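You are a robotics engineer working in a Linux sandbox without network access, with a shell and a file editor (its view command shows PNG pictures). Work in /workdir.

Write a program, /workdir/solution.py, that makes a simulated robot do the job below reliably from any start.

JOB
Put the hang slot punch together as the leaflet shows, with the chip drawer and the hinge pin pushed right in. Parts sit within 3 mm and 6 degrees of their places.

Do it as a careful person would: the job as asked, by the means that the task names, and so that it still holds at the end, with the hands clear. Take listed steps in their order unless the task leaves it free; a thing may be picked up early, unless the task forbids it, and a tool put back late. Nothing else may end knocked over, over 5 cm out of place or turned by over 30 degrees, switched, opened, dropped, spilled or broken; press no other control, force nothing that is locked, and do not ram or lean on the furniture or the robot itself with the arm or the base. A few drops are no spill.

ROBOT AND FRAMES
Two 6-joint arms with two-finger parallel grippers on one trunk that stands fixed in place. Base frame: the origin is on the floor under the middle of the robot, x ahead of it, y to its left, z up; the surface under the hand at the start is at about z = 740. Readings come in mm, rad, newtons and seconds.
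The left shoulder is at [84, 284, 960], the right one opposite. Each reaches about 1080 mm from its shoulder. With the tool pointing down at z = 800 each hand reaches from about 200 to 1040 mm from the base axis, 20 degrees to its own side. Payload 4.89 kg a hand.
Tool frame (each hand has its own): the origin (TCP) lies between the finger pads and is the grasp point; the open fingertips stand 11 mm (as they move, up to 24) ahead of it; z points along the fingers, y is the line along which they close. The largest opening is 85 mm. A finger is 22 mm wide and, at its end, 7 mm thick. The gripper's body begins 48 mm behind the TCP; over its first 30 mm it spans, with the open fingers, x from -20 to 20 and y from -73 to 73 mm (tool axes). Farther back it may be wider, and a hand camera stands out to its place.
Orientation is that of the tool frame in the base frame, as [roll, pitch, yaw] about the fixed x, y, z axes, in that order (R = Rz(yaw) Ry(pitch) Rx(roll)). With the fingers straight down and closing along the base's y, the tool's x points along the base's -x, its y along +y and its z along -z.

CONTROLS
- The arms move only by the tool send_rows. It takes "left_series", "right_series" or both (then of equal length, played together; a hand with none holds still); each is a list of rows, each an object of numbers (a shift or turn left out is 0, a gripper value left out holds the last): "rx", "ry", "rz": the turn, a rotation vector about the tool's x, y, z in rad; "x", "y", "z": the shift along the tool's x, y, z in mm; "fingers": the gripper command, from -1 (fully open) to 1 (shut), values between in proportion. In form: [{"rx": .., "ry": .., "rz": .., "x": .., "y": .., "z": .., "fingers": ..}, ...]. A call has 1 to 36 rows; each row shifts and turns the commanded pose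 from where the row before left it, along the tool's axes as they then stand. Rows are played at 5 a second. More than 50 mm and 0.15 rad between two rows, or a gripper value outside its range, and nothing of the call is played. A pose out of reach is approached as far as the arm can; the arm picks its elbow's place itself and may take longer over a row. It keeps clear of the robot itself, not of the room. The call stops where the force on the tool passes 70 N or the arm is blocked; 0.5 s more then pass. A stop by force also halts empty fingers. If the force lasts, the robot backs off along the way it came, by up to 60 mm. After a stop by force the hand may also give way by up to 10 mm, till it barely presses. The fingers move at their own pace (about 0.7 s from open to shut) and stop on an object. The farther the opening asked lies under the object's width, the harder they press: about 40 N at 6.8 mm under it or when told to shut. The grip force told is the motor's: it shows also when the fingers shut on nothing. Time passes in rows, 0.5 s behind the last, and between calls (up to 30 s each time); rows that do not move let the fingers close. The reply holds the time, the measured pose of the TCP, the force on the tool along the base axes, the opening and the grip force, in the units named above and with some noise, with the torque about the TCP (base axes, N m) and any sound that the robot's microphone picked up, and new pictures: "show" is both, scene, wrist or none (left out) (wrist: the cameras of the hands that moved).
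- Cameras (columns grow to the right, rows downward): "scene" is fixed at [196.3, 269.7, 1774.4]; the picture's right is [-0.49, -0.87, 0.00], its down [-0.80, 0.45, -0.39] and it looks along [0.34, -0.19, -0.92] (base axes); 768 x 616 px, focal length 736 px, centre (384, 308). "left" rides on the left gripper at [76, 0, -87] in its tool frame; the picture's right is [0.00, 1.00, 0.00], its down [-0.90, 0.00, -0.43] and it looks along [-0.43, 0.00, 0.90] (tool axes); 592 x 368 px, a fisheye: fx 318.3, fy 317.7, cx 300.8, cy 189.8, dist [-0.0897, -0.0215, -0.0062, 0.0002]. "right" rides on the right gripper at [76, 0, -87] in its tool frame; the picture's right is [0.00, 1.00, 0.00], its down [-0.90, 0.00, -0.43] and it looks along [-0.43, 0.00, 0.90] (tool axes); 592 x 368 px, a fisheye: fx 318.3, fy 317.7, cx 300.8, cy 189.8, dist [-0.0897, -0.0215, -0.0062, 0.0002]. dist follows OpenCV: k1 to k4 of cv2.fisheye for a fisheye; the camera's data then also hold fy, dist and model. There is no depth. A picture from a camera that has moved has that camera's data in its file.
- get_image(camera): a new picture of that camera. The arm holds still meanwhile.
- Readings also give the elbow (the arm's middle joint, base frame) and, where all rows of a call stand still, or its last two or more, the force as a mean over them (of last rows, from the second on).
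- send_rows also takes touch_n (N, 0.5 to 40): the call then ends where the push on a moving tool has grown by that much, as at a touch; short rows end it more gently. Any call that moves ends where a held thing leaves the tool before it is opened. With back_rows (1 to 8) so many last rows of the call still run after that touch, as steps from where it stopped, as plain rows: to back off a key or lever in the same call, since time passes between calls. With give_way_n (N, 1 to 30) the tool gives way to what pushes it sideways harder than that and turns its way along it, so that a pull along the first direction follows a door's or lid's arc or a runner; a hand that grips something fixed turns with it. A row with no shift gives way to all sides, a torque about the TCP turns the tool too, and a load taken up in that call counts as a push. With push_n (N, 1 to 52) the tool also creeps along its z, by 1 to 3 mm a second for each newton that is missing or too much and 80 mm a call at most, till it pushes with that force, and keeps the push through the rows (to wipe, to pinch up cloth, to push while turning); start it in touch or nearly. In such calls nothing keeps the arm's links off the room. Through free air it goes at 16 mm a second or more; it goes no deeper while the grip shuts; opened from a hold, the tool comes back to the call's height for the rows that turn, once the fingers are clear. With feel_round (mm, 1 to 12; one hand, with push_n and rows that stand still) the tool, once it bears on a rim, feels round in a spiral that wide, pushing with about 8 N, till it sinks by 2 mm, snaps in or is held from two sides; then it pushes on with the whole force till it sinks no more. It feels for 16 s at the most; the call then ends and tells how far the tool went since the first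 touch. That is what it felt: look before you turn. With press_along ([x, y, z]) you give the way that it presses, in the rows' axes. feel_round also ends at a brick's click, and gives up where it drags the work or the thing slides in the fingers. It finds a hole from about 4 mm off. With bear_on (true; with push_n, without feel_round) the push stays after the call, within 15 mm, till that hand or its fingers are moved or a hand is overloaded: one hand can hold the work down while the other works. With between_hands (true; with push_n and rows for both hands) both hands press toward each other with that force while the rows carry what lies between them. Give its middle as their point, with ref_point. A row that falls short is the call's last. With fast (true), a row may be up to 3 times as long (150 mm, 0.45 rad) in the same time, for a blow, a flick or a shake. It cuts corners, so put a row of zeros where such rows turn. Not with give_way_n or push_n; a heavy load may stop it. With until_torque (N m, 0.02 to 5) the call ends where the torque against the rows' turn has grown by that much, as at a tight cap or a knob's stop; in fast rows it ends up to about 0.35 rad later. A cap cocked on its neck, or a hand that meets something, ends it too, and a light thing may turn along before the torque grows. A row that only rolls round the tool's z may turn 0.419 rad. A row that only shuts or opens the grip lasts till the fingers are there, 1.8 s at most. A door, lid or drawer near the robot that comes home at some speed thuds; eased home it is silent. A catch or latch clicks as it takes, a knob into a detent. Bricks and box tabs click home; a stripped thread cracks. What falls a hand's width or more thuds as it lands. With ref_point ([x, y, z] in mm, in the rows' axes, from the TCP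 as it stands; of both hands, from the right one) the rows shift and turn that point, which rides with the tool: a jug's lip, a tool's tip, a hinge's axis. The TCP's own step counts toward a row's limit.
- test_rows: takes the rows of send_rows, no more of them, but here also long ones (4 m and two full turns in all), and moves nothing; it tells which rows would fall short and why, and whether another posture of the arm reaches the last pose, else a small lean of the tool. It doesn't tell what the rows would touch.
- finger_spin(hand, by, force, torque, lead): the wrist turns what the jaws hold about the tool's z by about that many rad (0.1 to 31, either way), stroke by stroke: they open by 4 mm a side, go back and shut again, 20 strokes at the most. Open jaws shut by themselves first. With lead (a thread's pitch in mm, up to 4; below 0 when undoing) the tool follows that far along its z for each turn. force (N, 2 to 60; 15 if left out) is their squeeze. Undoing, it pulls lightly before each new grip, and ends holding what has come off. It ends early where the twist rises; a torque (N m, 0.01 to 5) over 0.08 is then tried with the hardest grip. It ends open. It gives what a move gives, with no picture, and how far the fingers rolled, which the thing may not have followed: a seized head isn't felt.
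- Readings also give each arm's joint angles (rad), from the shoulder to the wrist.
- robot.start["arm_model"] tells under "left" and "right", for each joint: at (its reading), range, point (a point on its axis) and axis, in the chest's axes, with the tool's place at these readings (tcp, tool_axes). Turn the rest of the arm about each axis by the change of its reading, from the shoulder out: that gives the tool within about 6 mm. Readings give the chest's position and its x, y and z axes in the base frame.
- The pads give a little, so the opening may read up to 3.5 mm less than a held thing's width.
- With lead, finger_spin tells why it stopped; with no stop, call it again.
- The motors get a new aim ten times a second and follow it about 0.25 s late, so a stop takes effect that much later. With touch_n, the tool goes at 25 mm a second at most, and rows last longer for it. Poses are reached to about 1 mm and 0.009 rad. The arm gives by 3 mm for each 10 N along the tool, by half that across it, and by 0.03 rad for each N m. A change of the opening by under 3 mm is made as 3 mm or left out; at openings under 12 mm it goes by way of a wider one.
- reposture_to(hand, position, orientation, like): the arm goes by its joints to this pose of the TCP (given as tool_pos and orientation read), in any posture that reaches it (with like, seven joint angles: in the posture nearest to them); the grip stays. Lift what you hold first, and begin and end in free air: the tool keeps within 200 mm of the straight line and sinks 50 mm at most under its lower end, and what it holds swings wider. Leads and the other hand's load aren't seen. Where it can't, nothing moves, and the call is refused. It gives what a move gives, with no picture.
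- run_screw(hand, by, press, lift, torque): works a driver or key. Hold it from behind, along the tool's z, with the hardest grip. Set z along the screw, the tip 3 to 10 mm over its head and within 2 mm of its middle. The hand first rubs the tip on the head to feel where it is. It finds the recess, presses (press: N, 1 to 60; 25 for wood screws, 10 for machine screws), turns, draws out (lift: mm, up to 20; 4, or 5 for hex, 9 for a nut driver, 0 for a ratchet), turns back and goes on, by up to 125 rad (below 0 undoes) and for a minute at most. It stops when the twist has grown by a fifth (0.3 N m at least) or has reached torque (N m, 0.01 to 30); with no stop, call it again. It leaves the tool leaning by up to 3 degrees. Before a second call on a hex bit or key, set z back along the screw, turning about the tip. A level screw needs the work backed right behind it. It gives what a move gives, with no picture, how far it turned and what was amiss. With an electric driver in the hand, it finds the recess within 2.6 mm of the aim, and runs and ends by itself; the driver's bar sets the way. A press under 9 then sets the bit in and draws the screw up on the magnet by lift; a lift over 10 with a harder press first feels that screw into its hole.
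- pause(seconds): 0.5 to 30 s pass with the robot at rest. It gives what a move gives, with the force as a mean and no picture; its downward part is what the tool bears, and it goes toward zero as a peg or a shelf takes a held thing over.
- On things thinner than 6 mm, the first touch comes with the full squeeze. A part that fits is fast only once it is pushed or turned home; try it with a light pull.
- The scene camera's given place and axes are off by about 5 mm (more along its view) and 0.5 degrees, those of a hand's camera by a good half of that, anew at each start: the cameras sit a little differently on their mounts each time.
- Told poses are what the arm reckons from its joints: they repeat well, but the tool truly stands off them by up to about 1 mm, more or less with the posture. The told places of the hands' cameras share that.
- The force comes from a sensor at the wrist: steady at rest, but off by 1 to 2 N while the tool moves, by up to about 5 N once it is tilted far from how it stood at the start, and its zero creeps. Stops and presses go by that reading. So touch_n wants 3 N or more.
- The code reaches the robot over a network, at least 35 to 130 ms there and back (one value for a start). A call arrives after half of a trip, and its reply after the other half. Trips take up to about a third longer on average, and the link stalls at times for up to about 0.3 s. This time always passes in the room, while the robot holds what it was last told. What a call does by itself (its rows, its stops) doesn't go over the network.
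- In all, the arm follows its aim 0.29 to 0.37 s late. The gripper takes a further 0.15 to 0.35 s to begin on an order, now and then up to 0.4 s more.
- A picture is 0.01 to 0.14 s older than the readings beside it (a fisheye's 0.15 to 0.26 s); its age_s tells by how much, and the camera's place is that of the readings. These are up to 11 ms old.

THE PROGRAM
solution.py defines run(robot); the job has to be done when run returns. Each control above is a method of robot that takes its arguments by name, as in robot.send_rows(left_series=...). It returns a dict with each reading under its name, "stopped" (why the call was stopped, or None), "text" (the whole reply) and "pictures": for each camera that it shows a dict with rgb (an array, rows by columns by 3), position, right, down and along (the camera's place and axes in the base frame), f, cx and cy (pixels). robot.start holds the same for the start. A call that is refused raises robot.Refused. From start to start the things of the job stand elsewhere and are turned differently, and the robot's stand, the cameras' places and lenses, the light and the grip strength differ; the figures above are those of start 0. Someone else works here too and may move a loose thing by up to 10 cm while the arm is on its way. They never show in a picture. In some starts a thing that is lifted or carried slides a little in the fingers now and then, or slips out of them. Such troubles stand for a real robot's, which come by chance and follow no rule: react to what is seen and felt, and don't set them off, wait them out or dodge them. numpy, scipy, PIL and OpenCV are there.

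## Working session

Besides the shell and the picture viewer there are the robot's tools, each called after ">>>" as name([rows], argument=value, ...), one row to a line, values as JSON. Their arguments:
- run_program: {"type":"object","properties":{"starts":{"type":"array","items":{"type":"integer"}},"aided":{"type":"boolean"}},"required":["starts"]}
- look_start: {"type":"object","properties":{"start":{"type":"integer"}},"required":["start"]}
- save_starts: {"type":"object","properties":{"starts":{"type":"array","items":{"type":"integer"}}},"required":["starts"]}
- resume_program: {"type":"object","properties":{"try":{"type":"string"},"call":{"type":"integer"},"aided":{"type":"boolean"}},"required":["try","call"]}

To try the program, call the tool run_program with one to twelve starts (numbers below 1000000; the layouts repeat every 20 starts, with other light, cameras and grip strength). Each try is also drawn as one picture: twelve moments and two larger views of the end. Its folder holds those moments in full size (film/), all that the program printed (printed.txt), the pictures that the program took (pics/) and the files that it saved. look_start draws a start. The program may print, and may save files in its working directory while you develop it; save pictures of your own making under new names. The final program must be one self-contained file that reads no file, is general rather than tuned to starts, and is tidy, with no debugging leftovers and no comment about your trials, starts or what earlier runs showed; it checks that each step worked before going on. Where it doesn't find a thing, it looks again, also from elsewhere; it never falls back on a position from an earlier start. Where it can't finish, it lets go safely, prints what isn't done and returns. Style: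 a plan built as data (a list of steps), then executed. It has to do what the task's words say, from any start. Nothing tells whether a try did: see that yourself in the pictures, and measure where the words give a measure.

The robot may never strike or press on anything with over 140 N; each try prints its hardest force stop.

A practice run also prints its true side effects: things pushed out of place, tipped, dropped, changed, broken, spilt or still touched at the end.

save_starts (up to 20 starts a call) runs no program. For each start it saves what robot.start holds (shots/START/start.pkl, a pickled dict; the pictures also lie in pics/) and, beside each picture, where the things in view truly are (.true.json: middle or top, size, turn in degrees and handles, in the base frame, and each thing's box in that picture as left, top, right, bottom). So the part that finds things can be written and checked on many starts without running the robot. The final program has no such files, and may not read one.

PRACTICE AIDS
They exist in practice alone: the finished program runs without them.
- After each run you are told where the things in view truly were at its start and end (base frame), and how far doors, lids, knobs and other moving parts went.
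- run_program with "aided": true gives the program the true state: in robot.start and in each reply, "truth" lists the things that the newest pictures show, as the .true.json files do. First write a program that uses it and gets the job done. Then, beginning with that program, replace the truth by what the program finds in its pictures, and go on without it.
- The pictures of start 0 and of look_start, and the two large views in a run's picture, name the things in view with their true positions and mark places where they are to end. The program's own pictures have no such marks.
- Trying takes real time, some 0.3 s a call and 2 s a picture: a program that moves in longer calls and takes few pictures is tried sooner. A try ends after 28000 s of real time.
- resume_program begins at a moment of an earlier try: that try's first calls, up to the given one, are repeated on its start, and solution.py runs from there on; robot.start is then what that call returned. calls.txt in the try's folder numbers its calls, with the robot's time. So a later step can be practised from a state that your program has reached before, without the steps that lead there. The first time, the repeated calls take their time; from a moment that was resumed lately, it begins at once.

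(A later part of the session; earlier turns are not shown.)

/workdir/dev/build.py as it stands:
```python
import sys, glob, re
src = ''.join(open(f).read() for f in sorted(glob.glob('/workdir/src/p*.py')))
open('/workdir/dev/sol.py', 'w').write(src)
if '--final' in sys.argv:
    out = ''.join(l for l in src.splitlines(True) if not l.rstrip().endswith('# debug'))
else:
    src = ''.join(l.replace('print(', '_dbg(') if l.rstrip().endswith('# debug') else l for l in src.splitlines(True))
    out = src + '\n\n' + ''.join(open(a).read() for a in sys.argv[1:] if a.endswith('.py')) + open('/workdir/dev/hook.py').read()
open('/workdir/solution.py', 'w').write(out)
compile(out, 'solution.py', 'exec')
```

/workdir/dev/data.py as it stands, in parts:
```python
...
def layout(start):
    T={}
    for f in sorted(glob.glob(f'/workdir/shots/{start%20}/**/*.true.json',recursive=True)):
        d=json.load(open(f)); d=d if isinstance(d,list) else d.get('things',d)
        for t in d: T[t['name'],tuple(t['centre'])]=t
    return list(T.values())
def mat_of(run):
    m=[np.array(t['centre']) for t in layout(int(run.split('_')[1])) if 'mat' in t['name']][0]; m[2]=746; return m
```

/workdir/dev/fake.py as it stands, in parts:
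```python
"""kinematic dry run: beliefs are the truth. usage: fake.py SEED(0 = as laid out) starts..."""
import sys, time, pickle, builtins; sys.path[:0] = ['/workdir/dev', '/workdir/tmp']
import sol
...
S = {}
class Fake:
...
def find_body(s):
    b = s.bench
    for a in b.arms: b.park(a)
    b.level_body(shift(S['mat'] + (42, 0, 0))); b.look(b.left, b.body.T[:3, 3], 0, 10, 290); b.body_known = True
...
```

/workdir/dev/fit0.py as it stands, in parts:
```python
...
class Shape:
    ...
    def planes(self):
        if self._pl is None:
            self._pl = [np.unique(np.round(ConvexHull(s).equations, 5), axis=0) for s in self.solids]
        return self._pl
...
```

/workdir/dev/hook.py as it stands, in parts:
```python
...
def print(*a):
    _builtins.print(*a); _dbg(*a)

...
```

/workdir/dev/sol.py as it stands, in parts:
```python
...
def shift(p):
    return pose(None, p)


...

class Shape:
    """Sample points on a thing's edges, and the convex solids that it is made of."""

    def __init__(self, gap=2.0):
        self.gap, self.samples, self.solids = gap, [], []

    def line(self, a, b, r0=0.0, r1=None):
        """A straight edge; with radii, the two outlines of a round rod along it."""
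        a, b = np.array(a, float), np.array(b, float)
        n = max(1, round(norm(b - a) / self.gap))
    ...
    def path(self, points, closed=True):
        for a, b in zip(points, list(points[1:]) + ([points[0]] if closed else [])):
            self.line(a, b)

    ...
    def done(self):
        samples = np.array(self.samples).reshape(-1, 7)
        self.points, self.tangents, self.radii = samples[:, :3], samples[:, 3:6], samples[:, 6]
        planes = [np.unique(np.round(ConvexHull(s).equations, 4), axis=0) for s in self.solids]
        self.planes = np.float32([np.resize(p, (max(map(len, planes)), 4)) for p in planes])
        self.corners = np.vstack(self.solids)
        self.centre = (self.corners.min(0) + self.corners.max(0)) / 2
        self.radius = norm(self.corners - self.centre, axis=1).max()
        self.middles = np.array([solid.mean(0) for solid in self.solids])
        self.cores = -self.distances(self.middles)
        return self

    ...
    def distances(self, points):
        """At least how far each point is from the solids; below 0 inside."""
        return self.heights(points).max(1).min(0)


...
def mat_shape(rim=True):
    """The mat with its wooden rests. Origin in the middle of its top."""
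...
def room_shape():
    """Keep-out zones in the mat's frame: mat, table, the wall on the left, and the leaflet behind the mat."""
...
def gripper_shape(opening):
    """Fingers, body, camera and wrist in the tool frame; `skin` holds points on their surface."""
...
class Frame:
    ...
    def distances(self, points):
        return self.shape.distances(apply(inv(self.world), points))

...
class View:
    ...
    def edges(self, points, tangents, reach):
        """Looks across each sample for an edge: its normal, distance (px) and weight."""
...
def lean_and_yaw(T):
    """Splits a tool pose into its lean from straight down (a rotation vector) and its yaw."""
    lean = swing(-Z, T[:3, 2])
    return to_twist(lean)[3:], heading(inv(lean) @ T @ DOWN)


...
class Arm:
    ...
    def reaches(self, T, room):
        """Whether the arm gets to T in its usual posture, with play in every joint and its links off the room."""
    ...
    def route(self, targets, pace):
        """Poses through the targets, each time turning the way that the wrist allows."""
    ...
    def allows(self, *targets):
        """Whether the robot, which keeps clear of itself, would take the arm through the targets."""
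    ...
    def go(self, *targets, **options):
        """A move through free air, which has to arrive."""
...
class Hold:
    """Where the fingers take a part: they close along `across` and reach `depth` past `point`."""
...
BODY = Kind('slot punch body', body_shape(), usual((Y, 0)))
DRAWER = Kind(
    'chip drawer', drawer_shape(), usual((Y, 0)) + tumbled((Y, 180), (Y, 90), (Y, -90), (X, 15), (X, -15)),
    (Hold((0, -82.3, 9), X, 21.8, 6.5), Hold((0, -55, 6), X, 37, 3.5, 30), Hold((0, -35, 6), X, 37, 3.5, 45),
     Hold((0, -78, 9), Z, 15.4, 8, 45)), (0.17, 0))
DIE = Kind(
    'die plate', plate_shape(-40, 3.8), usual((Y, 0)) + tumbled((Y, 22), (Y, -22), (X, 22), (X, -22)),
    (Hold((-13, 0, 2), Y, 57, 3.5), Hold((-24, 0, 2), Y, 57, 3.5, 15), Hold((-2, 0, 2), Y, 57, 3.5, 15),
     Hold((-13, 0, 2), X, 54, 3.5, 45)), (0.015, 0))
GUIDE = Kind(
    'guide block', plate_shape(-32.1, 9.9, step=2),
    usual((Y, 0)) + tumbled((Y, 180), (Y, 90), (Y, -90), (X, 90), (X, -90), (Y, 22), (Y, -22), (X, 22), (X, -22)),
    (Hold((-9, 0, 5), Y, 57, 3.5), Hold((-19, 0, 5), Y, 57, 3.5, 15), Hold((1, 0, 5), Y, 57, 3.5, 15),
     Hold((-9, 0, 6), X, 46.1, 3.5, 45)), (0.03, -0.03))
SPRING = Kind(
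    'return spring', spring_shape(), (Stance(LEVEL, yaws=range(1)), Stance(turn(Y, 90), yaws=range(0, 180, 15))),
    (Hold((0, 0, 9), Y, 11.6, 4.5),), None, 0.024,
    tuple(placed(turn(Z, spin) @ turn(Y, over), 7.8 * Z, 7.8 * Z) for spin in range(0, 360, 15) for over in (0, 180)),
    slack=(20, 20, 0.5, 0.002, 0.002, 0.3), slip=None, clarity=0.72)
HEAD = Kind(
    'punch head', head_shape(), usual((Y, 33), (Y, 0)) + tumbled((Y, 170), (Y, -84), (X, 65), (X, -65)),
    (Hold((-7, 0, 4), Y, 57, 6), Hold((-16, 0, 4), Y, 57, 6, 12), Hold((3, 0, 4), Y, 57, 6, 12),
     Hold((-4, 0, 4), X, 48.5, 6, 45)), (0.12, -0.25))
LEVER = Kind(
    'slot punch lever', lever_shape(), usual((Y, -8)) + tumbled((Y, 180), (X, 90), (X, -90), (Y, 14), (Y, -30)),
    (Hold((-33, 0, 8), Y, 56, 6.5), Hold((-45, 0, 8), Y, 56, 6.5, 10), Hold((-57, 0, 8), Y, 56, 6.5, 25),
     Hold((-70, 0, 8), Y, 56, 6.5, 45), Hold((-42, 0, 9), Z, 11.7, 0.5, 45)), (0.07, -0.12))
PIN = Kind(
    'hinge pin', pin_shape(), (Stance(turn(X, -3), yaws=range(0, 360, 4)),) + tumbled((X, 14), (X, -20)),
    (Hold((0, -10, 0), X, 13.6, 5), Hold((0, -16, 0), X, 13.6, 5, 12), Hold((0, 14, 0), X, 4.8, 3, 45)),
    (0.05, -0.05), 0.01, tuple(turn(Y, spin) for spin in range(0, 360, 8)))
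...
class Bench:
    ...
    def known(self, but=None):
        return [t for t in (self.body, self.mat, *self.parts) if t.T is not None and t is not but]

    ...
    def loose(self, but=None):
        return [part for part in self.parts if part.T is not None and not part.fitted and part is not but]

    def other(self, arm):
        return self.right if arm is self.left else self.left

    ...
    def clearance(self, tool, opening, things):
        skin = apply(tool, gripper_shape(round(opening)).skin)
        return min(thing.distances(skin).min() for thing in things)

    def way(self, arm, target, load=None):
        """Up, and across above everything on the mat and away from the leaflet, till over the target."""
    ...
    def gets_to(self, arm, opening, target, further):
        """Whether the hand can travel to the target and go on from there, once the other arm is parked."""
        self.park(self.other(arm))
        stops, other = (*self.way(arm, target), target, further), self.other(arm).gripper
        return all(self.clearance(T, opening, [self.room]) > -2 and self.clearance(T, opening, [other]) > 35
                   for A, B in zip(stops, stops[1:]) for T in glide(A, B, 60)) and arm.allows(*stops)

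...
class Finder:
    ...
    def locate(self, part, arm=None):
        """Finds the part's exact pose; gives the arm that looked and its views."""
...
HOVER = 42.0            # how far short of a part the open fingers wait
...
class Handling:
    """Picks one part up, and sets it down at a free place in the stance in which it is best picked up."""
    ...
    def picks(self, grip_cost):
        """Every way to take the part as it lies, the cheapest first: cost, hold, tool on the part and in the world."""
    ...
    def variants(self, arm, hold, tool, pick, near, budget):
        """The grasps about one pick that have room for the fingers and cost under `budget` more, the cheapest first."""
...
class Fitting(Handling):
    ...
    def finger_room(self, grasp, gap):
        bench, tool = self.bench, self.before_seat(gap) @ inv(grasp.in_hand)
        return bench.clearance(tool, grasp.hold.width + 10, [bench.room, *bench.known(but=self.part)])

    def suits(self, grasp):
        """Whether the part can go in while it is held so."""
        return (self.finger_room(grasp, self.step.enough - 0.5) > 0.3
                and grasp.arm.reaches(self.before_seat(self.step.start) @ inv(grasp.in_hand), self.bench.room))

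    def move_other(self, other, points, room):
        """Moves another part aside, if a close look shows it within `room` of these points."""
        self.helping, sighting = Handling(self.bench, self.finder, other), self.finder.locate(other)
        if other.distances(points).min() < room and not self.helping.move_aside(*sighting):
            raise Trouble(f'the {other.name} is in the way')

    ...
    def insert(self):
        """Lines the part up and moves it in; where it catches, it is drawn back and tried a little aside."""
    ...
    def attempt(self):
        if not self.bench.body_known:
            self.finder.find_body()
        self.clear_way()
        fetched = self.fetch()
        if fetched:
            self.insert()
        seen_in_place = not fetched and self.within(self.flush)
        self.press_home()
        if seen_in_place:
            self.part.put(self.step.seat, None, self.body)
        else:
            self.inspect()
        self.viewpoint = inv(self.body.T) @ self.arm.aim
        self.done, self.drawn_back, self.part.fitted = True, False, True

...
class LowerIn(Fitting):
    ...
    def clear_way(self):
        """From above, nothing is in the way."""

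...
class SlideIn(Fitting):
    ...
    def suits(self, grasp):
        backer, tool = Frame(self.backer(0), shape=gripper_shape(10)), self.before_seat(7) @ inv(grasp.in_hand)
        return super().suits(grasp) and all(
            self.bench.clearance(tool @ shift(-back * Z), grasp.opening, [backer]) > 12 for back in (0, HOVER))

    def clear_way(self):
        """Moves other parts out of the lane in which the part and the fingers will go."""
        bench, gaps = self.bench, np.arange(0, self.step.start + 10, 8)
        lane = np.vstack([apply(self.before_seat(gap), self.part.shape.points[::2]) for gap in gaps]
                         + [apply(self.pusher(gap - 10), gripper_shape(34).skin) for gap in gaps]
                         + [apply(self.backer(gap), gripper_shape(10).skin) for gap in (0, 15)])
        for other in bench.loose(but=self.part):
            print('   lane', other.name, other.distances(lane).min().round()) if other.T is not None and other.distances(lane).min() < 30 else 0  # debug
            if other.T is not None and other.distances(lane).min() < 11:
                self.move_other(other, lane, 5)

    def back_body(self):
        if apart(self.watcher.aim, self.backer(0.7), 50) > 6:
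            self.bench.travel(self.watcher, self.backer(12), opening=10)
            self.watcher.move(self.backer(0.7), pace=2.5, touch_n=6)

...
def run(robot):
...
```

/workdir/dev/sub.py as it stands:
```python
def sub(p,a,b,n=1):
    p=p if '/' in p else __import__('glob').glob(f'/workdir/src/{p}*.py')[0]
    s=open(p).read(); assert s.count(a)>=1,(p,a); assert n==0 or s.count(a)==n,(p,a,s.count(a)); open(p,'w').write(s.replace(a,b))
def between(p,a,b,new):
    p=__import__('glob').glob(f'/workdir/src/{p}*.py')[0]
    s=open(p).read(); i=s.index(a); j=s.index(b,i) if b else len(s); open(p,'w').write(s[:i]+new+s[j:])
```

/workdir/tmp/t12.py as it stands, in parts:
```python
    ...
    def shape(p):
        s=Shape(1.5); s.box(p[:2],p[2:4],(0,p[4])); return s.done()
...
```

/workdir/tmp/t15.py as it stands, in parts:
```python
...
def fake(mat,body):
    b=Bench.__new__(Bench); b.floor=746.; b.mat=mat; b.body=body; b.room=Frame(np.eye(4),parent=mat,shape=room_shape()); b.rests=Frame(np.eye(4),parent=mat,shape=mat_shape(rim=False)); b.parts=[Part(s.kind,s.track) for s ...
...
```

```bash
cd /workdir; export OMP_NUM_THREADS=1 OPENBLAS_NUM_THREADS=1; python3 - <<'E'
import sys; sys.path.insert(0,'/workdir/dev')
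from sub import *
sub('p5', "    (Hold((0, 0, 9), Y, 11.6, 4.5),), None, 0.024,", "    (Hold((0, 0, 9), Y, 11.6, 4.5), Hold((0, 0, 7.8), Z, 15.6, 3, 45)), None, 0.024,")
sub('p8', '''        """Moves other parts out of the lane in which the part and the fingers will go."""
''', '''        """Moves other parts out of the lane in which the part and the fingers will go.

        The more often the step has failed, the less it trusts what it knows of their places."""
''')
between('p8', "        for other in bench.loose(but=self.part):\n            print('   lane'", "    def back_body", '''        for other in bench.parts:
            if other is not self.part and not other.fitted:
                gap = 100 if other.T is None else other.distances(lane).min()
                print('   lane', other.name, round(gap)) if gap < 30 else 0  # debug
                if gap < 11 + 45 * self.failures:
                    self.move_other(other, lane, 5)

''')
sub('p8', '''            self.finder.find_body()
        self.clear_way()
''', '''            self.finder.find_body()
        if self.helping and self.helping.part.T is None:
            self.finder.locate(self.helping.part)
        self.clear_way()
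''')
E
python3 dev/build.py; cat dev/fake.py | head -150; cat tmp/fs.sh
```

```text
"""kinematic dry run: beliefs are the truth. usage: fake.py SEED(0 = as laid out) starts..."""
import sys, time, pickle, builtins; sys.path[:0] = ['/workdir/dev', '/workdir/tmp']
import sol
from data import *
from t17 import true_pose
VERBOSE = '-v' in sys.argv
if not VERBOSE:
    sol.print = lambda *a: builtins.print('   ', *a) if (isinstance(a[0], str) and (':' in a[0] or a[0].startswith(('set down', 'Not')))) or (a[0] == '   grasp cost' and a[1] > 60) else 0
S = {}
class Fake:
    class Refused(Exception): pass
    def __init__(self, n):
        self.start = pickle.load(open(f'/workdir/shots/{n}/start.pkl', 'rb')); self.r = dict(self.start); self.t = 0; self.n = 0; self.pics = 0
        self.arms = {s: Arm(self, self.r, s) for s in ('left', 'right')}; self.worst = {}
    def get_image(self, camera):
        self.pics += 1; S['last'] = self.arms[camera].tool if camera != 'scene' else LEVEL
        return dict(pictures={camera: self.start['pictures'][camera]})
    def bad(self, a, j, T):
        piv = a.chain(j)[0]; w = piv[4]; h = apply(T, gripper_shape(85).skin)
        return norm((w - piv[0])[:2]) < max(145, 150 + 0.22 * (1200 - w[2])) or (w[2] < 1040 and ((h[:, 0] < 150) & (abs(h[:, 1]) < 170)).any())
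    def test_rows(self, **kw):
        (key, rows), = kw.items(); s = key[:-7]; a = self.arms[s]; T = a.tool; q = np.array(self.r[s + '_joint angles'])[a.moving]; S['tests'] += 1
        assert 1 <= len(rows) <= 36
        for row in rows:
            T = T @ from_twist([row.get(k, 0) for k in ('x', 'y', 'z', 'rx', 'ry', 'rz')]); q = a.solve(T, q)
            if q is None or self.bad(a, q, T): return dict(text='would fall short')
        return dict(text='every row is in reach')
    def send_rows(self, touch_n=None, **kw):
        (key, rows), = kw.items(); s = key[:-7]; a = self.arms[s]; T = a.tool; self.n += 1
        q = np.array(self.r[s + '_joint angles']); b = S['bench']; w = self.r[s + '_grip_width']
        pushing = s == 'right' and S.get('press') and w < 1
        for row in rows:
            v = [row.get(k, 0) for k in ('x', 'y', 'z', 'rx', 'ry', 'rz')]
            assert norm(v[:3]) <= 50 and norm(v[3:]) <= 0.15, v
            T = T @ from_twist(v); self.t += max(0.2, norm(v[:3]) / 25 if touch_n else 0)
            j = a.solve(T, q[a.moving])
            assert j is not None and a.within(j, 0), ('reach', s, T, j)
            q[a.moving] = j
            if self.bad(a, j, T): self.worst[S['step'], s, 'SELF'] = (T[:3, 3].round().tolist(), self.n)
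            if 'fingers' in row:
                w = 42.5 * (1 - row['fingers']); h = S.get('h')
                if w < 1 and h is not None and h.grasp is not None: w = h.grasp.hold.width - 1
            if b.body.T is not None:
                held = [p for p in b.parts if p.T is not None and p.parent is not None and p.parent.parent is b.arms[s == 'right'].hand]
                skin = apply(T, gripper_shape(round(w)).skin)
                things = {getattr(t, 'name', 'mat'): t for t in b.known() if t not in held}; things['room'] = b.room; things['other hand'] = b.arms[s != 'right'].gripper
                for name, t in things.items():
                    d = t.distances(skin).min()
                    for p in held:
                        if norm(v[:3]) > 6: d = min(d, t.distances(apply(T @ p.parent.T @ p.T, p.shape.corners)).min() + 1)
                    if d < (12 if norm(v[:3]) > 13 and abs(v[2]) < 0.9 * norm(v[:3]) else -1.2) and not (touch_n in (26, 7) or pushing) and not (w < 1 and t is S['h'].part):
                        k = (S['step'], s, name); self.worst[k] = min(self.worst.get(k, (99,)), (round(float(d), 1), self.n))
                piv = a.chain(j)[0]; d = (b.room.distances(piv[2:]) - LINK_RADII).min()
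                if d < -8: k = (S['step'], s, 'links-room'); self.worst[k] = min(self.worst.get(k, (99,)), (round(float(d), 1), self.n))
                o = self.arms['left' if s == 'right' else 'right']; op = o.chain(np.array(self.r[o.name + '_joint angles'])[o.moving])[0]
                seg = lambda P, t: np.vstack([np.linspace(u, v, 6) for u, v in zip(P[2:], list(P[3:]) + [t[:3, 3] - 120 * t[:3, 2]])])
                d = norm(seg(piv, T)[:, None] - seg(op, o.tool)[None], axis=2).min()
                if d < 125: k = (S['step'], s, 'links-links'); self.worst[k] = min(self.worst.get(k, (999,)), (round(float(d), 1), self.n))
        self.t += 0.6
        self.r[s + '_wrist_force'] = [0, -1.6 * max(0, T[1, 3] - S['h'].pusher(0)[1, 3]) if pushing else 0, 0]
        if '-c' in sys.argv: builtins.print('      call', self.n, s, len(rows), T[:3, 3].round(), np.round(lean_and_yaw(T)[0], 2), round(lean_and_yaw(T)[1]), round(w), touch_n)
        self.r.update({s + '_tool_pos': T[:3, 3].tolist(), s + '_orientation': Rotation.from_matrix(T[:3, :3]).as_euler('xyz').tolist(),
                       s + '_joint angles': q.tolist(), s + '_grip_width': w, 'stopped': None})
        return dict(self.r)
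def ok(things, views, *a, **k):
    for t in things: t.score, t.scores = 0.8, np.full(len(views), 0.8)
    return 0.8
sol.fit = ok; sol.refit = lambda t, f, s, views, *a, **k: ok([t], views)
class V:
    def __init__(s, *a): s.shake = Frame(np.eye(4)); s.world = S['last'] @ CAMERA_IN_TOOL
sol.View = V
_bi = Bench.__init__
def bi(self, *a): _bi(self, *a); S['bench'] = self
Bench.__init__ = bi
Finder.place_mat = lambda s, p: setattr(s.bench.mat, 'T', shift(S['mat']))
def find_body(s):
    b = s.bench
    for a in b.arms: b.park(a)
    b.level_body(shift(S['mat'] + (42, 0, 0))); b.look(b.left, b.body.T[:3, 3], 0, 10, 290); b.body_known = True
Finder.find_body = find_body
Finder.fit_mat = lambda s, v: 0
def assign(s, parts, views):
    for p in parts:
        if p not in S['true']:
            t = next(t for t in S['T'] if t['name'] == p.name); S['T'].remove(t); S['true'][p] = true_pose(t)[0]
        p.lay(S['true'][p])
Finder.assign = assign
def rest(b, p, T):
    """drop the part straight down onto whatever is there"""
    pts = np.vstack([p.shape.points, p.shape.corners])
    T = shift((b.floor + 100 - T[2, 3]) * Z) @ T
    for _ in range(300):
        d = min(t.distances(apply(T, pts)).min() for t in (b.room, *b.known(but=p)))
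        if d < 0.1: break
        T = shift(-max(d, 0.1) * Z) @ T
    return T
def best_pose(s, part, views, spot):
    b = s.bench
    if part.T is not None: S['true'][part] = shift(max(0, b.floor - apply(part.world, part.shape.corners)[:, 2].min() if abs(part.centre - S['mat'])[0] < 130 and abs(part.centre - S['mat'])[1] < 350 else 0) * Z) @ part.world
    if S['rng'] is not None and part not in S['moved']:
        S['moved'].add(part); r = S['rng']
        for _ in range(200):
            st = part.kind.stances[r.integers(len(part.kind.stances))] if S['tumble'] else None
            T0 = S['true'][part]; a = r.uniform(0, 6.28); c = apply(T0, part.shape.centre)
            R = turn(Z, r.uniform(-180, 180)) @ st.pose if st else turn(Z, r.uniform(-20, 20)) @ T0
            if st is None and part.kind in (HEAD, DIE, GUIDE, LEVER, PIN): R = turn(Z, heading(R)) @ part.kind.stances[0].pose
            T = rest(b, part, placed(R, part.shape.centre, c + 65 * np.array([np.cos(a), np.sin(a), 0])))
            if apply(T, part.shape.corners)[:, 2].min() < b.floor + 0.5 and b.room.distances(apply(T, part.shape.corners)).min() > -0.5: break
        S['true'][part] = T
        if VERBOSE: builtins.print('MOVED', part.name, apply(T, part.shape.centre).round(), T[2, :3].round(2))
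    part.lay(S['true'][part]); part.scores = np.ones(2)
    return 0.8
def on_track(s, places):
    s.part.put(places[0][0], None, s.bench.body); s.part.scores = np.ones(2); return Guess(0.8, s.part.world)
Search.on_track = on_track
Finder.best_pose = best_pose; Finder.check_neighbours = lambda *a: 0
def spots(s, part): yield apply(S['true'][part], part.shape.centre) if part.T is None else part.centre
Finder.spots = spots; Finder.taken = lambda *a: False
_lose = Part.lose
def lose(s, near):
    st = min(s.kind.stances, key=lambda st: angle(st.pose[2, :3], s.world[2, :3]) + 1e-3 * st.unusual); T = s.world
    S['true'][s] = rest(S['bench'], s, placed(swing(T[:3, :3] @ st.pose[2, :3], Z) @ T, s.shape.centre, s.centre)); _lose(s, near)
Part.lose = lose
_take = Handling.take
def take(s, *a): S['h'] = s; _take(s, *a)
Handling.take = take
_att = Fitting.attempt
def att(s): S['step'] = s.part.name.split()[-1]; S['h'] = s; _att(s)
Fitting.attempt = att
_ph = SlideIn.press_home
def ph(s): S['h'] = s; S['press'] = 1; _ph(s); S['press'] = 0
SlideIn.press_home = ph
_cg = Handling.choose_grasp
def cg(s, *a):
    t0 = time.process_time(); g = _cg(s, *a); S['cg'] = max(S['cg'], time.process_time() - t0)
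    if g is None: builtins.print('    no grasp', s.part.name, a[0].name, a[1].__name__, (s.part.centre - S['mat']).round(), s.part.world[2, :3].round(2), round(heading(s.part.world)))
    return g
Handling.choose_grasp = cg
if __name__ == '__main__':
    args = [int(a) for a in sys.argv[1:] if a[0] != '-']
    for n in args[1:] or range(20):
        S.update(T=layout(n), mat=mat_of(f'0_{n}'), true={}, moved=set(), step='prepare', h=None, cg=0, tests=0, tumble='-t' in sys.argv,
                 rng=np.random.default_rng(args[0] * 100 + n) if args[0] else None)
        r = Fake(n); t0 = time.process_time(); builtins.print('START', n, flush=True)
        sol.run(r)
        builtins.print(f'  calls {r.n} pics {r.pics} tests {S["tests"]} time {r.t:.0f} cpu {time.process_time() - t0:.0f} grasp {S["cg"]:.1f}', *(f'\n      {k} {v}' for k, v in r.worst.items()), flush=True)
cat $1 | grep -v -E "^  calls|grasp cost|set down|no grasp .* grip_cost" | awk '/^START/{delete s} !s[$0]++' | tr '\n' '|' | sed 's/  */ /g; s/START/\nSTART/g' | grep -v -E '^START [0-9]+\|$' | cut -c1-420; echo
```

```bash
cd /workdir; export OMP_NUM_THREADS=1 OPENBLAS_NUM_THREADS=1; (timeout 560 python3 dev/fake.py 0 > tmp/f0.txt 2>&1 &  timeout 560 python3 dev/fake.py 3 > tmp/f3.txt 2>&1; wait); bash tmp/fs.sh tmp/f0.txt; echo; bash tmp/fs.sh tmp/f3.txt; grep -c START tmp/f0.txt tmp/f3.txt
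```

```text
START 0| ('pin', 'left', 'other hand') (8.8, 187) | ('pin', 'left', 'slot punch lever') (10.3, 190)|
START 1| ('pin', 'left', 'other hand') (8.8, 200) | ('pin', 'left', 'slot punch lever') (10.3, 203)|
START 2| ('pin', 'left', 'other hand') (8.8, 184) | ('pin', 'left', 'slot punch lever') (10.3, 187)|
START 3| ('pin', 'left', 'other hand') (8.8, 188) | ('pin', 'left', 'slot punch lever') (10.3, 191)|



START 0| ('pin', 'right', 'room') (-1.8, 171) | ('pin', 'left', 'other hand') (8.8, 198) | ('pin', 'left', 'slot punch lever') (10.3, 201)|
START 1| no grasp punch head left tilt_cost [154. 192. 8.] [-0.54 0. 0.84] -88| no grasp punch head right tilt_cost [154. 192. 8.] [-0.54 0. 0.84] -88| punch head: the fingers cannot get at the punch head| Not done: punch head, slot punch lever, hinge pin|
START 2| ('plate', 'left', 'room') (-1.3, 64) | ('pin', 'left', 'other hand') (8.8, 199) | ('pin', 'left', 'slot punch lever') (10.3, 202)|
START 3| ('pin', 'left', 'other hand') (8.8, 190) | ('pin', 'left', 'slot punch lever') (10.3, 193)|
START 4| ('pin', 'left', 'other hand') (8.8, 212) | ('pin', 'left', 'slot punch lever') (10.3, 215)|
START 5| ('pin', 'left', 'other hand') (8.8, 190) | ('pin', 'left', 'slot punch lever') (10.3, 193)|
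START 6| ('pin', 'left', 'other hand') (8.8, 187) | ('pin', 'left', 'slot punch lever') (10.3, 190)|

tmp/f0.txt:5
tmp/f3.txt:8
```

```bash
cd /workdir; grep calls tmp/f0.txt tmp/f3.txt; uptime; ps aux --sort=-%cpu | head -5 | cut -c1-150
```

```text
tmp/f0.txt:  calls 192 pics 81 tests 62 time 536 cpu 15 grasp 1.5 
tmp/f0.txt:  calls 205 pics 82 tests 61 time 574 cpu 18 grasp 4.2 
tmp/f0.txt:  calls 189 pics 79 tests 54 time 523 cpu 12 grasp 0.2 
tmp/f0.txt:  calls 193 pics 83 tests 58 time 537 cpu 13 grasp 0.7 
tmp/f3.txt:  calls 203 pics 82 tests 63 time 561 cpu 19 grasp 3.3 
tmp/f3.txt:  calls 152 pics 71 tests 76 time 447 cpu 88 grasp 3.4
tmp/f3.txt:  calls 204 pics 82 tests 63 time 565 cpu 32 grasp 8.7 
tmp/f3.txt:  calls 195 pics 83 tests 61 time 549 cpu 25 grasp 9.9 
tmp/f3.txt:  calls 217 pics 85 tests 63 time 599 cpu 91 grasp 28.3 
tmp/f3.txt:  calls 195 pics 81 tests 59 time 553 cpu 59 grasp 23.7 
tmp/f3.txt:  calls 192 pics 79 tests 61 time 529 cpu 17 grasp 1.7 
 18:59:30 up  8:49,  0 users,  load average: 1.91, 1.75, 1.36
USER       PID %CPU %MEM    VSZ   RSS TTY      STAT START   TIME COMMAND
root      4078  0.5  0.0      0     0 ?        I    13:17   1:55 [kdamond.0]
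root         1  0.4  0.3  67604 14492 ?        S<Ll 10:09   2:31 /process_api --firecracker-init --addr 0.0.0.0:2024 --max-ws-buffer-size 32768 --bloc
root      8542  0.0  0.0      0     0 ?        I    18:28   0:00 [kworker/0:0-events]
```

```bash
cd /workdir; tail -12 tmp/f0.txt | cut -c1-200; echo; tail -12 tmp/f3.txt | cut -c1-200
```

```text
      ('pin', 'left', 'other hand') (8.8, 200) 
      ('pin', 'left', 'slot punch lever') (10.3, 203)
START 2
  calls 189 pics 79 tests 54 time 523 cpu 12 grasp 0.2 
      ('pin', 'left', 'other hand') (8.8, 184) 
      ('pin', 'left', 'slot punch lever') (10.3, 187)
START 3
       grasp cost 60.1
  calls 193 pics 83 tests 58 time 537 cpu 13 grasp 0.7 
      ('pin', 'left', 'other hand') (8.8, 188) 
      ('pin', 'left', 'slot punch lever') (10.3, 191)
START 4

    no grasp return spring left grip_cost [-110.   60.    8.] [0. 0. 1.] 62
       grasp cost 133.6
  calls 195 pics 81 tests 59 time 553 cpu 59 grasp 23.7 
      ('pin', 'left', 'other hand') (8.8, 190) 
      ('pin', 'left', 'slot punch lever') (10.3, 193)
START 6
       grasp cost 76.3
       grasp cost 72.3
  calls 192 pics 79 tests 61 time 529 cpu 17 grasp 1.7 
      ('pin', 'left', 'other hand') (8.8, 187) 
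      ('pin', 'left', 'slot punch lever') (10.3, 190)
START 7
```

```bash
cd /workdir; export OMP_NUM_THREADS=1 OPENBLAS_NUM_THREADS=1; timeout 100 python3 -u -X faulthandler -c "
import faulthandler,sys,runpy
faulthandler.dump_traceback_later(60, exit=True)
sys.argv=['fake.py','0','4','-v']
runpy.run_path('dev/fake.py',run_name='__main__')" 2>&1 | cut -c1-160 | tail -32
```

```text
   grasp cost 0.0
pick left [508.  154.  772.9] [0. 0. 0.] 0 (-9, 0, 5) 77 moved [0. 0. 0.] [0.8 0.8 0.8]
grip 56 0.0 [0 0 0] [-0.  0. -0.  0.  0. -0.]
  measure [0.8 0.8] slip [0. 0. 0. 0. 0. 0.] body [0.8 0.8] [524. -16. 746.   0.   0.   0.]
  off [ 0.  0. -8. -0.  0.  0.] left [-0. -0. -0.  0. -0. -0.]
  gap 29.0 force [0 0 0] [0 0 0] free
  gap -2.0 force [0 0 0] [0 0 0] free
  inspect guide block 0.8 [1. 1.] [0. 0. 0.] [0.8 0.8] [524. -16. 746.   0.   0.   0.]
== return spring
found return spring [434. -12. 754.] [0. 0. 1.] -81 [1. 1.] 0.8
   grasp cost inf
    no grasp return spring left grip_cost [-48.   4.   8.] [0. 0. 1.] -81
Timeout (0:01:00)!
Thread 0x00007f4fc7cf6780 (most recent call first):
  File "/workdir/dev/sol.py", line 50 in apply
  File "/workdir/dev/sol.py", line 376 in distances
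  File "/workdir/dev/sol.py", line 1040 in <genexpr>
  File "/workdir/dev/sol.py", line 1040 in clearance
  File "/workdir/dev/sol.py", line 1537 in <genexpr>
  File "/workdir/dev/sol.py", line 1537 in variants
  File "/workdir/dev/sol.py", line 1554 in choose_grasp
  File "dev/fake.py", line 135 in cg
  File "/workdir/dev/sol.py", line 1719 in fetch
  File "/workdir/dev/sol.py", line 1819 in attempt
  File "dev/fake.py", line 128 in att
  File "/workdir/dev/sol.py", line 2041 in assemble
  File "/workdir/dev/sol.py", line 2063 in run
  File "dev/fake.py", line 145 in <module>
  File "<frozen runpy>", line 88 in _run_code
  File "<frozen runpy>", line 98 in _run_module_code
  File "<frozen runpy>", line 294 in run_path
  File "<string>", line 5 in <module>
```

```bash
cd /workdir; export OMP_NUM_THREADS=1 OPENBLAS_NUM_THREADS=1; python3 - <<'E'
import sys; sys.path[:0]=['/workdir/dev','/workdir/tmp']
from data import *
m=mat_of('0_4')
for t in layout(4): print(t['name'], (np.array(t['centre'])-m).round(), t['yaw'], t['tilt'])
E
grep -n "== return spring" -A12 runs/016_start124/debug.txt | cut -c1-170 | head -60
```

```text
chip drawer [-146. -262.    8.] -167.0 0
die plate [-88. 170.  10.] -90.0 0
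guide block [ 26. 170.  11.] -90.0 0
return spring [-48.   4.   8.] -171.0 0
return spring [-117.  101.    8.] 9.0 0
punch head [-107.  296.    8.] 124.0 33
slot punch lever [-168. -152.    7.] 6.0 8
hinge pin [  71. -322.    5.] 178.0 9
slot punch body [42.  0. 35.] -90.0 0
grey work mat [0. 0. 9.] -90.0 0
punch leaflet [294. -65. 127.] -92.0 0
85:[170] == return spring
86-[177] found return spring [365.6  85.4 753. ] [0. 0. 1.] -15 [0.73 0.66] 0.68
87-[178]    grasp cost 0.0
88-[180] pick left [365.5  85.6 773.9] [ 0. -0.  0.] -1 (0, 0, 9) 31.6 moved [-0.1  0.1 -0. ] [0.74 0.66 0.66]
89-[186] grip 10.7 42.2 [-0.1 -0.5 -0.2] [ 0.324  0.    -0.587 -0.     0.002 -0.   ]
90-[192]   measure [0.74 0.66 0.66] slip [0. 0. 0. 0. 0. 0.] body [0.72 0.7 ] [526.764 -15.285 745.85    0.001  -0.      0.044]
91-[194]   off [ 0.354 -1.881 -7.462  0.005  0.005  0.007] left [-0.43  -0.214  0.156 -0.002  0.004 -0.007]
92-[195]   gap 23.1 force [-0.2 -0.2  1.1] [-2.2  1.4 -0.3] STOP
93-[198]   measure [0.74 0.66 0.66] slip [0. 0. 0. 0. 0. 0.] body [0.75 0.7 ] [526.853 -15.259 745.895   0.001  -0.002   0.044]
94-[201]   off [ 2.035  0.291 -0.388  0.001 -0.005  0.007] left [ 0.197  0.427  0.094 -0.001  0.005 -0.007]
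95-[202]   gap 18.8 force [ 0.3 -0.5  0.4] [-2.2  1.4 -0.4] free
96-[203]   gap 0.3 force [-1.6 -0.2  4.7] [-2.1  1.2 -0.5] free
97-[209]   track return spring [0.48 0.36 0.25 0.21 0.16 0.17] [-0.637  0.053  0.497  0.004  0.016 -0.006]
--
99:[209] == return spring
100-[216] found return spring [434.4 -11.8 753.3] [-0.  0.  1.] 175 [0.75 0.55] 0.6
101-[217]    grasp cost 0.0
102-[219] pick left [434.7 -11.2 774.3] [-0. -0.  0.] 2 (0, 0, 9) 31.6 moved [0.2 0.6 0.1] [0.75 0.54 0.63]
103-[224] grip 11.5 41.6 [-0.2 -0.2  0.3] [-0.367 -0.    -0.068 -0.    -0.003 -0.   ]
104-[230]   measure [0.75 0.54 0.63] slip [0. 0. 0. 0. 0. 0.] body [0.68 0.68] [526.627 -15.17  745.849  -0.     -0.      0.042]
105-[232]   off [ 0.753 -1.455 -8.126  0.003 -0.     0.007] left [ 0.006  0.257  0.121 -0.003  0.    -0.007]
106-[233]   gap 19.1 force [-0.8 -0.4  0.4] [-1.9  1.3 -0.7] free
107-[234]   gap -0.6 force [-1.   0.1  4.3] [-1.9  1.3 -0.7] free
108-[240]   track return spring [0.5  0.35 0.24 0.19 0.17 0.07] [-0.255  0.128  0.227  0.034  0.027 -0.003]
109-[240]   inspect return spring 0.5 [0.12 0.13] [0.227 0.285 0.044] [0.67 0.63] [526.703 -15.206 745.711   0.001  -0.001   0.041]
110-[240] == punch head
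111-[248] found punch head [375.8 280.5 753.3] [-0.54   0.01   0.842] -146 [0.75 0.75] 0.75
```

```bash
cd /workdir; export OMP_NUM_THREADS=1 OPENBLAS_NUM_THREADS=1; cat > tmp/t71.py <<'E'
import sys; sys.path[:0]=['/workdir/dev','/workdir/tmp']
sys.argv=['fake.py','0','4']
import fake, sol
from fake import *
_cg=Handling.choose_grasp
def cg(s, arm, cost, suits=lambda g: True):
    if 'spring' in s.part.name:
        b=s.bench; near=[t for t in b.known(but=s.part) if t is b.mat or t.distances([s.part.centre])[0] < 220]
        P=s.picks(cost); print(len(P))
        for c,hold,tool,pick in P[:4]:
            print(round(c,1), hold.across, pick[:3,3].round(1), lean_and_yaw(pick), [arm.reaches(pick @ shift(-back * Z), b.room) for back in (0, HOVER)])
            for t in [b.room,*near]: print('   ',getattr(t,'name','mat/room'), round(float(b.clearance(pick,hold.width,[t])),1), end='')
            V=s.variants(arm,hold,tool,pick,near,np.inf); print('\n',[(round(v[0],1), round(float(s.finger_room(v[1], s.step.enough-0.5)),1), suits(v[1])) for v in V[:4]])
            g=V[0][1]; print(b.gets_to(arm, g.opening, g.pick @ shift(-HOVER * Z), g.pick))
        sys.exit()
    return _cg(s,arm,cost,suits)
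Handling.choose_grasp=cg
n=4
S.update(T=layout(n), mat=mat_of(f'0_{n}'), true={}, moved=set(), step='prepare', h=None, cg=0, tests=0, tumble=False, rng=None)
sol.run(Fake(n))
E
timeout 200 python3 tmp/t71.py
```

```text
816
0.0 [0. 1. 0.] [434.  -12.  774.9] (array([0., 0., 0.]), -5.9999999999999964) [np.True_, np.True_]
    mat/room 4.7    slot punch body 18.1    mat/room 95.2    chip drawer 33.2    die plate 29.6    guide block 37.0    return spring 63.8    slot punch lever 78.2
 [(np.float64(0.0), 8.1, np.True_), (np.float64(12.0), 8.1, np.True_), (np.float64(12.0), 8.1, np.True_), (np.float64(24.0), 8.1, np.True_)]
False
0.0 [0. 1. 0.] [434.  -12.  774.9] (array([0., 0., 0.]), 9.0) [np.True_, np.True_]
    mat/room 4.7    slot punch body 17.2    mat/room 94.5    chip drawer 31.9    die plate 27.9    guide block 35.2    return spring 61.3    slot punch lever 79.2
 [(np.float64(0.0), 8.1, np.True_), (np.float64(12.0), 8.1, np.True_), (np.float64(12.0), 8.1, np.True_), (np.float64(24.0), 8.1, np.True_)]
False
0.2 [0. 1. 0.] [434.  -12.  774.9] (array([0., 0., 0.]), -21.000000000000007) [np.True_, np.True_]
    mat/room 4.7    slot punch body 14.0    mat/room 93.1    chip drawer 30.4    die plate 24.9    guide block 28.6    return spring 75.0    slot punch lever 67.9
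 [(np.float64(0.0), 8.1, np.True_), (np.float64(12.0), 8.1, np.True_), (np.float64(16.0), 8.1, np.True_), (np.float64(22.2), 8.1, np.True_)]
False
0.3 [0. 1. 0.] [434.  -12.  774.9] (array([0., 0., 0.]), 24.000000000000007) [np.True_, np.True_]
    mat/room 4.7    slot punch body 13.3    mat/room 93.1    chip drawer 30.4    die plate 24.9    guide block 27.2    return spring 62.3    slot punch lever 79.2
 [(np.float64(0.0), 8.1, np.True_), (np.float64(12.0), 8.1, np.True_), (np.float64(23.2), 8.1, np.True_), (np.float64(24.0), 8.1, np.True_)]
False
```

```bash
cd /workdir; export OMP_NUM_THREADS=1 OPENBLAS_NUM_THREADS=1; python3 - <<'E'
s=open('/workdir/tmp/t71.py').read()
s=s.replace("        sys.exit()","""        stops=(*b.way(arm,g.pick @ shift(-HOVER * Z)),g.pick @ shift(-HOVER * Z),g.pick); o=b.other(arm).gripper
        print('aim',arm.aim[:3,3].round(),lean_and_yaw(arm.aim), 'other', o.T[:3,3])
        for T in stops: print(T[:3,3].round(), lean_and_yaw(T), b.clearance(T,g.opening,[b.room]), b.clearance(T,g.opening,[o]))
        print(arm.allows(*stops)); print(arm.readings['left_joint angles']); print(len(arm.route(stops,100)))
        sys.exit()""")
open('/workdir/tmp/t71.py','w').write(s)
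E
timeout 200 python3 tmp/t71.py 2>&1 | tail -12
```

```text
0.3 [0. 1. 0.] [434.  -12.  774.9] (array([0., 0., 0.]), 24.000000000000007) [np.True_, np.True_]
    mat/room 4.7    slot punch body 13.3    mat/room 93.1    chip drawer 30.4    die plate 24.9    guide block 27.2    return spring 62.3    slot punch lever 79.2
 [(np.float64(0.0), 8.1, np.True_), (np.float64(12.0), 8.1, np.True_), (np.float64(23.2), 8.1, np.True_), (np.float64(24.0), 8.1, np.True_)]
False
aim [404. -29. 882.] (array([ 0.02617994, -0.04534498,  0.        ]), 30.000000000000004) other [ 430. -366. 1046.]
[404. -29. 882.] (array([ 0.02617994, -0.04534498,  0.        ]), 30.000000000000004) 112.16522 35.94401
[434. -12. 854.] (array([0., 0., 0.]), 24.000000000000007) 85.24984 30.183697
[434. -12. 817.] (array([0., 0., 0.]), 24.000000000000007) 47.671196 21.24199
[434. -12. 775.] (array([0., 0., 0.]), 24.000000000000007) 5.6711955 23.520813
True
[0.6994024095013576, 0.3312827952185179, 0.0, 1.8987923141334049, 2.2491382597146767, 1.620085226656115, 1.2218509883203108]
6
```

```bash
cd /workdir; sed -n 1,60p src/p3_vision.py
```

```text
# ------------------------------------------------------------------------------------ vision

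class Frame:
    """A pose under an optional parent. A fit may adjust it within `slack` (3 mm, 3 rad values)."""

    def __init__(self, T, slack=None, parent=None, shape=None):
        self.T, self.prior, self.slack, self.parent, self.shape = T, T, slack, parent, shape

    @property
    def world(self):
        return self.parent.world @ self.T if self.parent else self.T

    @property
    def centre(self):
        return apply(self.world, self.shape.centre)

    def chain(self):
        return [self] + (self.parent.chain() if self.parent else [])

    def distances(self, points):
        return self.shape.distances(apply(inv(self.world), points))

    def hides(self, points, eye, shrink):
        back = inv(self.world)
        return self.shape.hides(apply(back, points), apply(back, eye), shrink)


ARM_SLACK = (0.5, 0.5, 0.5, 0.0015, 0.0015, 0.0015)


class View:
    """One picture with its camera. `mount` corrects the told camera pose, `shake` the arm's."""

    def __init__(self, picture, mount, grippers=()):
        axes = np.array([picture['right'], picture['down'], picture['along']], float).T
        self.told = pose(Rotation.from_matrix(axes).as_matrix(), picture['position'])
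        self.mount, self.shake, self.grippers = mount, Frame(np.eye(4), ARM_SLACK), list(grippers)
        self.focal = np.array([picture['f'], picture.get('fy', picture['f'])])
        self.middle, self.bend = np.array([picture['cx'], picture['cy']]), picture.get('dist')
        self.rgb = np.ascontiguousarray(picture['rgb'], np.uint8)
        self.size = np.array(self.rgb.shape[1::-1])
        self.soft = blur(np.sqrt(self.rgb.astype(np.float32) * 255), 0.6)
        centre = self.soft[60:-60, 120:-120]
        self.grain = max(1.2, float(np.median(norm(centre[:, 2:] - centre[:, :-2], axis=2))) / 2)

    @property
    def world(self):
        return self.told @ self.mount.T @ self.shake.T

    def project(self, points):
        back = inv(self.world)
        x, y, z = np.tensordot(back[:3, :3], points, (1, -1)) + back[:3, 3].reshape((3,) + (1,) * (np.ndim(points) - 1))
        if self.bend is None:
            scale = 1 / np.maximum(z, 1e-3)
        else:
            r = np.sqrt(x * x + y * y) + 1e-9
            theta = np.minimum(np.arctan2(r, z), 1.3)
            (k1, k2, k3, k4), t = self.bend, theta * theta
            scale = theta / r * (1 + t * (k1 + t * (k2 + t * (k3 + t * k4))))
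        return np.stack([x * scale * self.focal[0] + self.middle[0], y * scale * self.focal[1] + self.middle[1]], -1)
```

```bash
cd /workdir; export OMP_NUM_THREADS=1 OPENBLAS_NUM_THREADS=1; python3 - <<'E'
import sys; sys.path.insert(0,'/workdir/dev')
from sub import *
sub('p2', '''        planes = [np.unique(np.round(ConvexHull(s).equations, 4), axis=0) for s in self.solids]
''', '''        planes = [faces(solid) for solid in self.solids]
''')
sub('p2', '''class Shape:
''', '''def faces(points):
    """The planes that bound a convex solid; those of the box round it blunt its sharp edges."""
    box = np.c_[np.r_[np.eye(3), -np.eye(3)], np.r_[-points.max(0), points.min(0)]]
    return np.unique(np.round(np.r_[ConvexHull(points).equations, box], 4) + 0.0, axis=0)


class Shape:
''')
E
python3 dev/build.py; python3 - <<'E'
import sys; sys.path.insert(0,'/workdir/dev')
from sol import *
for k in (BODY,DRAWER,DIE,GUIDE,SPRING,HEAD,LEVER,PIN): print(k.name,k.shape.planes.shape)
print(gripper_shape(40).planes.shape, mat_shape().planes.shape, room_shape().planes.shape)
E
(timeout 560 python3 dev/fake.py 0 > tmp/f0.txt 2>&1 &  timeout 560 python3 dev/fake.py 3 > tmp/f3.txt 2>&1; wait); sed -i "s/grep -v -E \"^  calls/grep -v -E \"'pin', 'left', '(other hand|slot punch lever)'. .(8|9|10|11)|^  calls/" tmp/fs.sh; bash tmp/fs.sh tmp/f0.txt; echo; bash tmp/fs.sh tmp/f3.txt; grep -c START tmp/f0.txt tmp/f3.txt; grep calls tmp/f0.txt | awk '{printf "%s/%s ", $10,$12}'
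```

```text
slot punch body (8, 14, 4)
chip drawer (2, 6, 4)
die plate (1, 6, 4)
guide block (2, 6, 4)
return spring (1, 14, 4)
punch head (3, 14, 4)
slot punch lever (2, 10, 4)
hinge pin (3, 14, 4)
(16, 9, 4) (10, 6, 4) (4, 7, 4)

START 11| ('spring', 'left', 'guide block') (-3.6, 118)|



START 0| ('pin', 'right', 'room') (-1.8, 170)|
START 1| no grasp punch head left tilt_cost [154. 192. 8.] [-0.54 0. 0.84] -88| no grasp punch head right tilt_cost [154. 192. 8.] [-0.54 0. 0.84] -88| punch head: the fingers cannot get at the punch head| Not done: punch head, slot punch lever, hinge pin|
START 2| ('plate', 'left', 'room') (-1.3, 64)|

tmp/f0.txt:20
tmp/f3.txt:8
15/1.6 15/0.9 13/0.2 15/0.9 14/0.9 13/0.2 14/1.0 13/0.2 14/0.9 14/0.6 13/0.2 16/2.7 14/1.2 13/1.0 22/5.5 13/0.4 14/0.5 14/1.6 13/0.1 14/0.2 
```

```bash
cd /workdir; export OMP_NUM_THREADS=1 OPENBLAS_NUM_THREADS=1; (timeout 100 python3 dev/fake.py 0 11 -v -c > tmp/a.txt 2>&1 & timeout 200 python3 -u -c "
import faulthandler,sys,runpy
faulthandler.dump_traceback_later(100, exit=True)
sys.argv=['fake.py','3','7','-v']
runpy.run_path('dev/fake.py',run_name='__main__')" > tmp/b.txt 2>&1; wait); grep -n "call 118 " -B9 -A6 tmp/a.txt | cut -c1-170; echo; tail -32 tmp/b.txt | cut -c1-170
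```

```text
172-      call 113 left 6 [558.   1. 837.] [-0.   -0.63  0.  ] 0 11 10
173-      call 114 right 21 [ 547. -112.  921.] [ 0.47 -0.13  0.  ] 75 85 None
174-  measure [0.8 0.8 0.8] slip [0. 0. 0. 0. 0. 0.] body [0.8 0.8] [574. -16. 746.   0.   0.   0.]
175-      call 115 left 2 [558.   1. 829.] [-0.   -0.63  0.  ] 0 11 None
176-  off [-0. -0. -8.  0.  0. -0.] left [ 0.  0.  0. -0. -0.  0.]
177-      call 116 left 10 [558.   1. 821.] [-0.   -0.63  0.  ] 0 11 4.5
178-  gap 19.0 force [0 0 0] [0 0 0] free
179-      call 117 left 11 [558.   1. 800.] [-0.   -0.63  0.  ] 0 11 7
180-  gap -2.0 force [0 0 0] [0 0 0] free
181:      call 118 left 1 [558.   1. 800.] [-0.   -0.63  0.  ] 0 22 None
182-      call 119 left 5 [533.   1. 834.] [-0.   -0.63  0.  ] 0 22 None
183-      call 120 right 7 [ 587. -116.  921.] [0.49 0.04 0.  ] 95 85 None
184-  inspect return spring 0.8 [1. 1.] [0. 0. 0.] [0.8 0.8] [574. -16. 746.   0.   0.   0.]
185-== punch head
186-      call 121 right 22 [ 430. -366. 1046.] [ 0. -0.  0.] 0 85 None
187-      call 122 left 17 [599. 286. 829.] [-0.07 -0.06  0.  ] -50 85 None

    no grasp return spring left tilt_cost [-61. 307.   8.] [0. 0. 1.] 13
   grasp cost inf
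    no grasp return spring right tilt_cost [-61. 307.   8.] [0. 0. 1.] 13
return spring: the fingers cannot get at the return spring
== clearing the left hand
== clearing the right hand
== return spring
found return spring [470.6 341.3 753.6] [0. 0. 1.] 13 [1. 1.] 0.8
   grasp cost inf
    no grasp return spring left grip_cost [-61. 307.   8.] [0. 0. 1.] 13
   grasp cost inf
    no grasp return spring right grip_cost [-61. 307.   8.] [0. 0. 1.] 13
Timeout (0:01:40)!
Thread 0x00007f02886db780 (most recent call first):
  File "/workdir/dev/sol.py", line 58 in to_twist
  File "/workdir/dev/sol.py", line 767 in solve
  File "/workdir/dev/sol.py", line 781 in reaches
  File "/workdir/dev/sol.py", line 1559 in <genexpr>
  File "/workdir/dev/sol.py", line 1559 in choose_grasp
  File "dev/fake.py", line 135 in cg
  File "/workdir/dev/sol.py", line 1634 in move_aside
  File "/workdir/dev/sol.py", line 1729 in fetch
  File "/workdir/dev/sol.py", line 1825 in attempt
  File "dev/fake.py", line 128 in att
  File "/workdir/dev/sol.py", line 2047 in assemble
  File "/workdir/dev/sol.py", line 2069 in run
  File "dev/fake.py", line 145 in <module>
  File "<frozen runpy>", line 88 in _run_code
  File "<frozen runpy>", line 98 in _run_module_code
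  File "<frozen runpy>", line 294 in run_path
  File "<string>", line 5 in <module>
```

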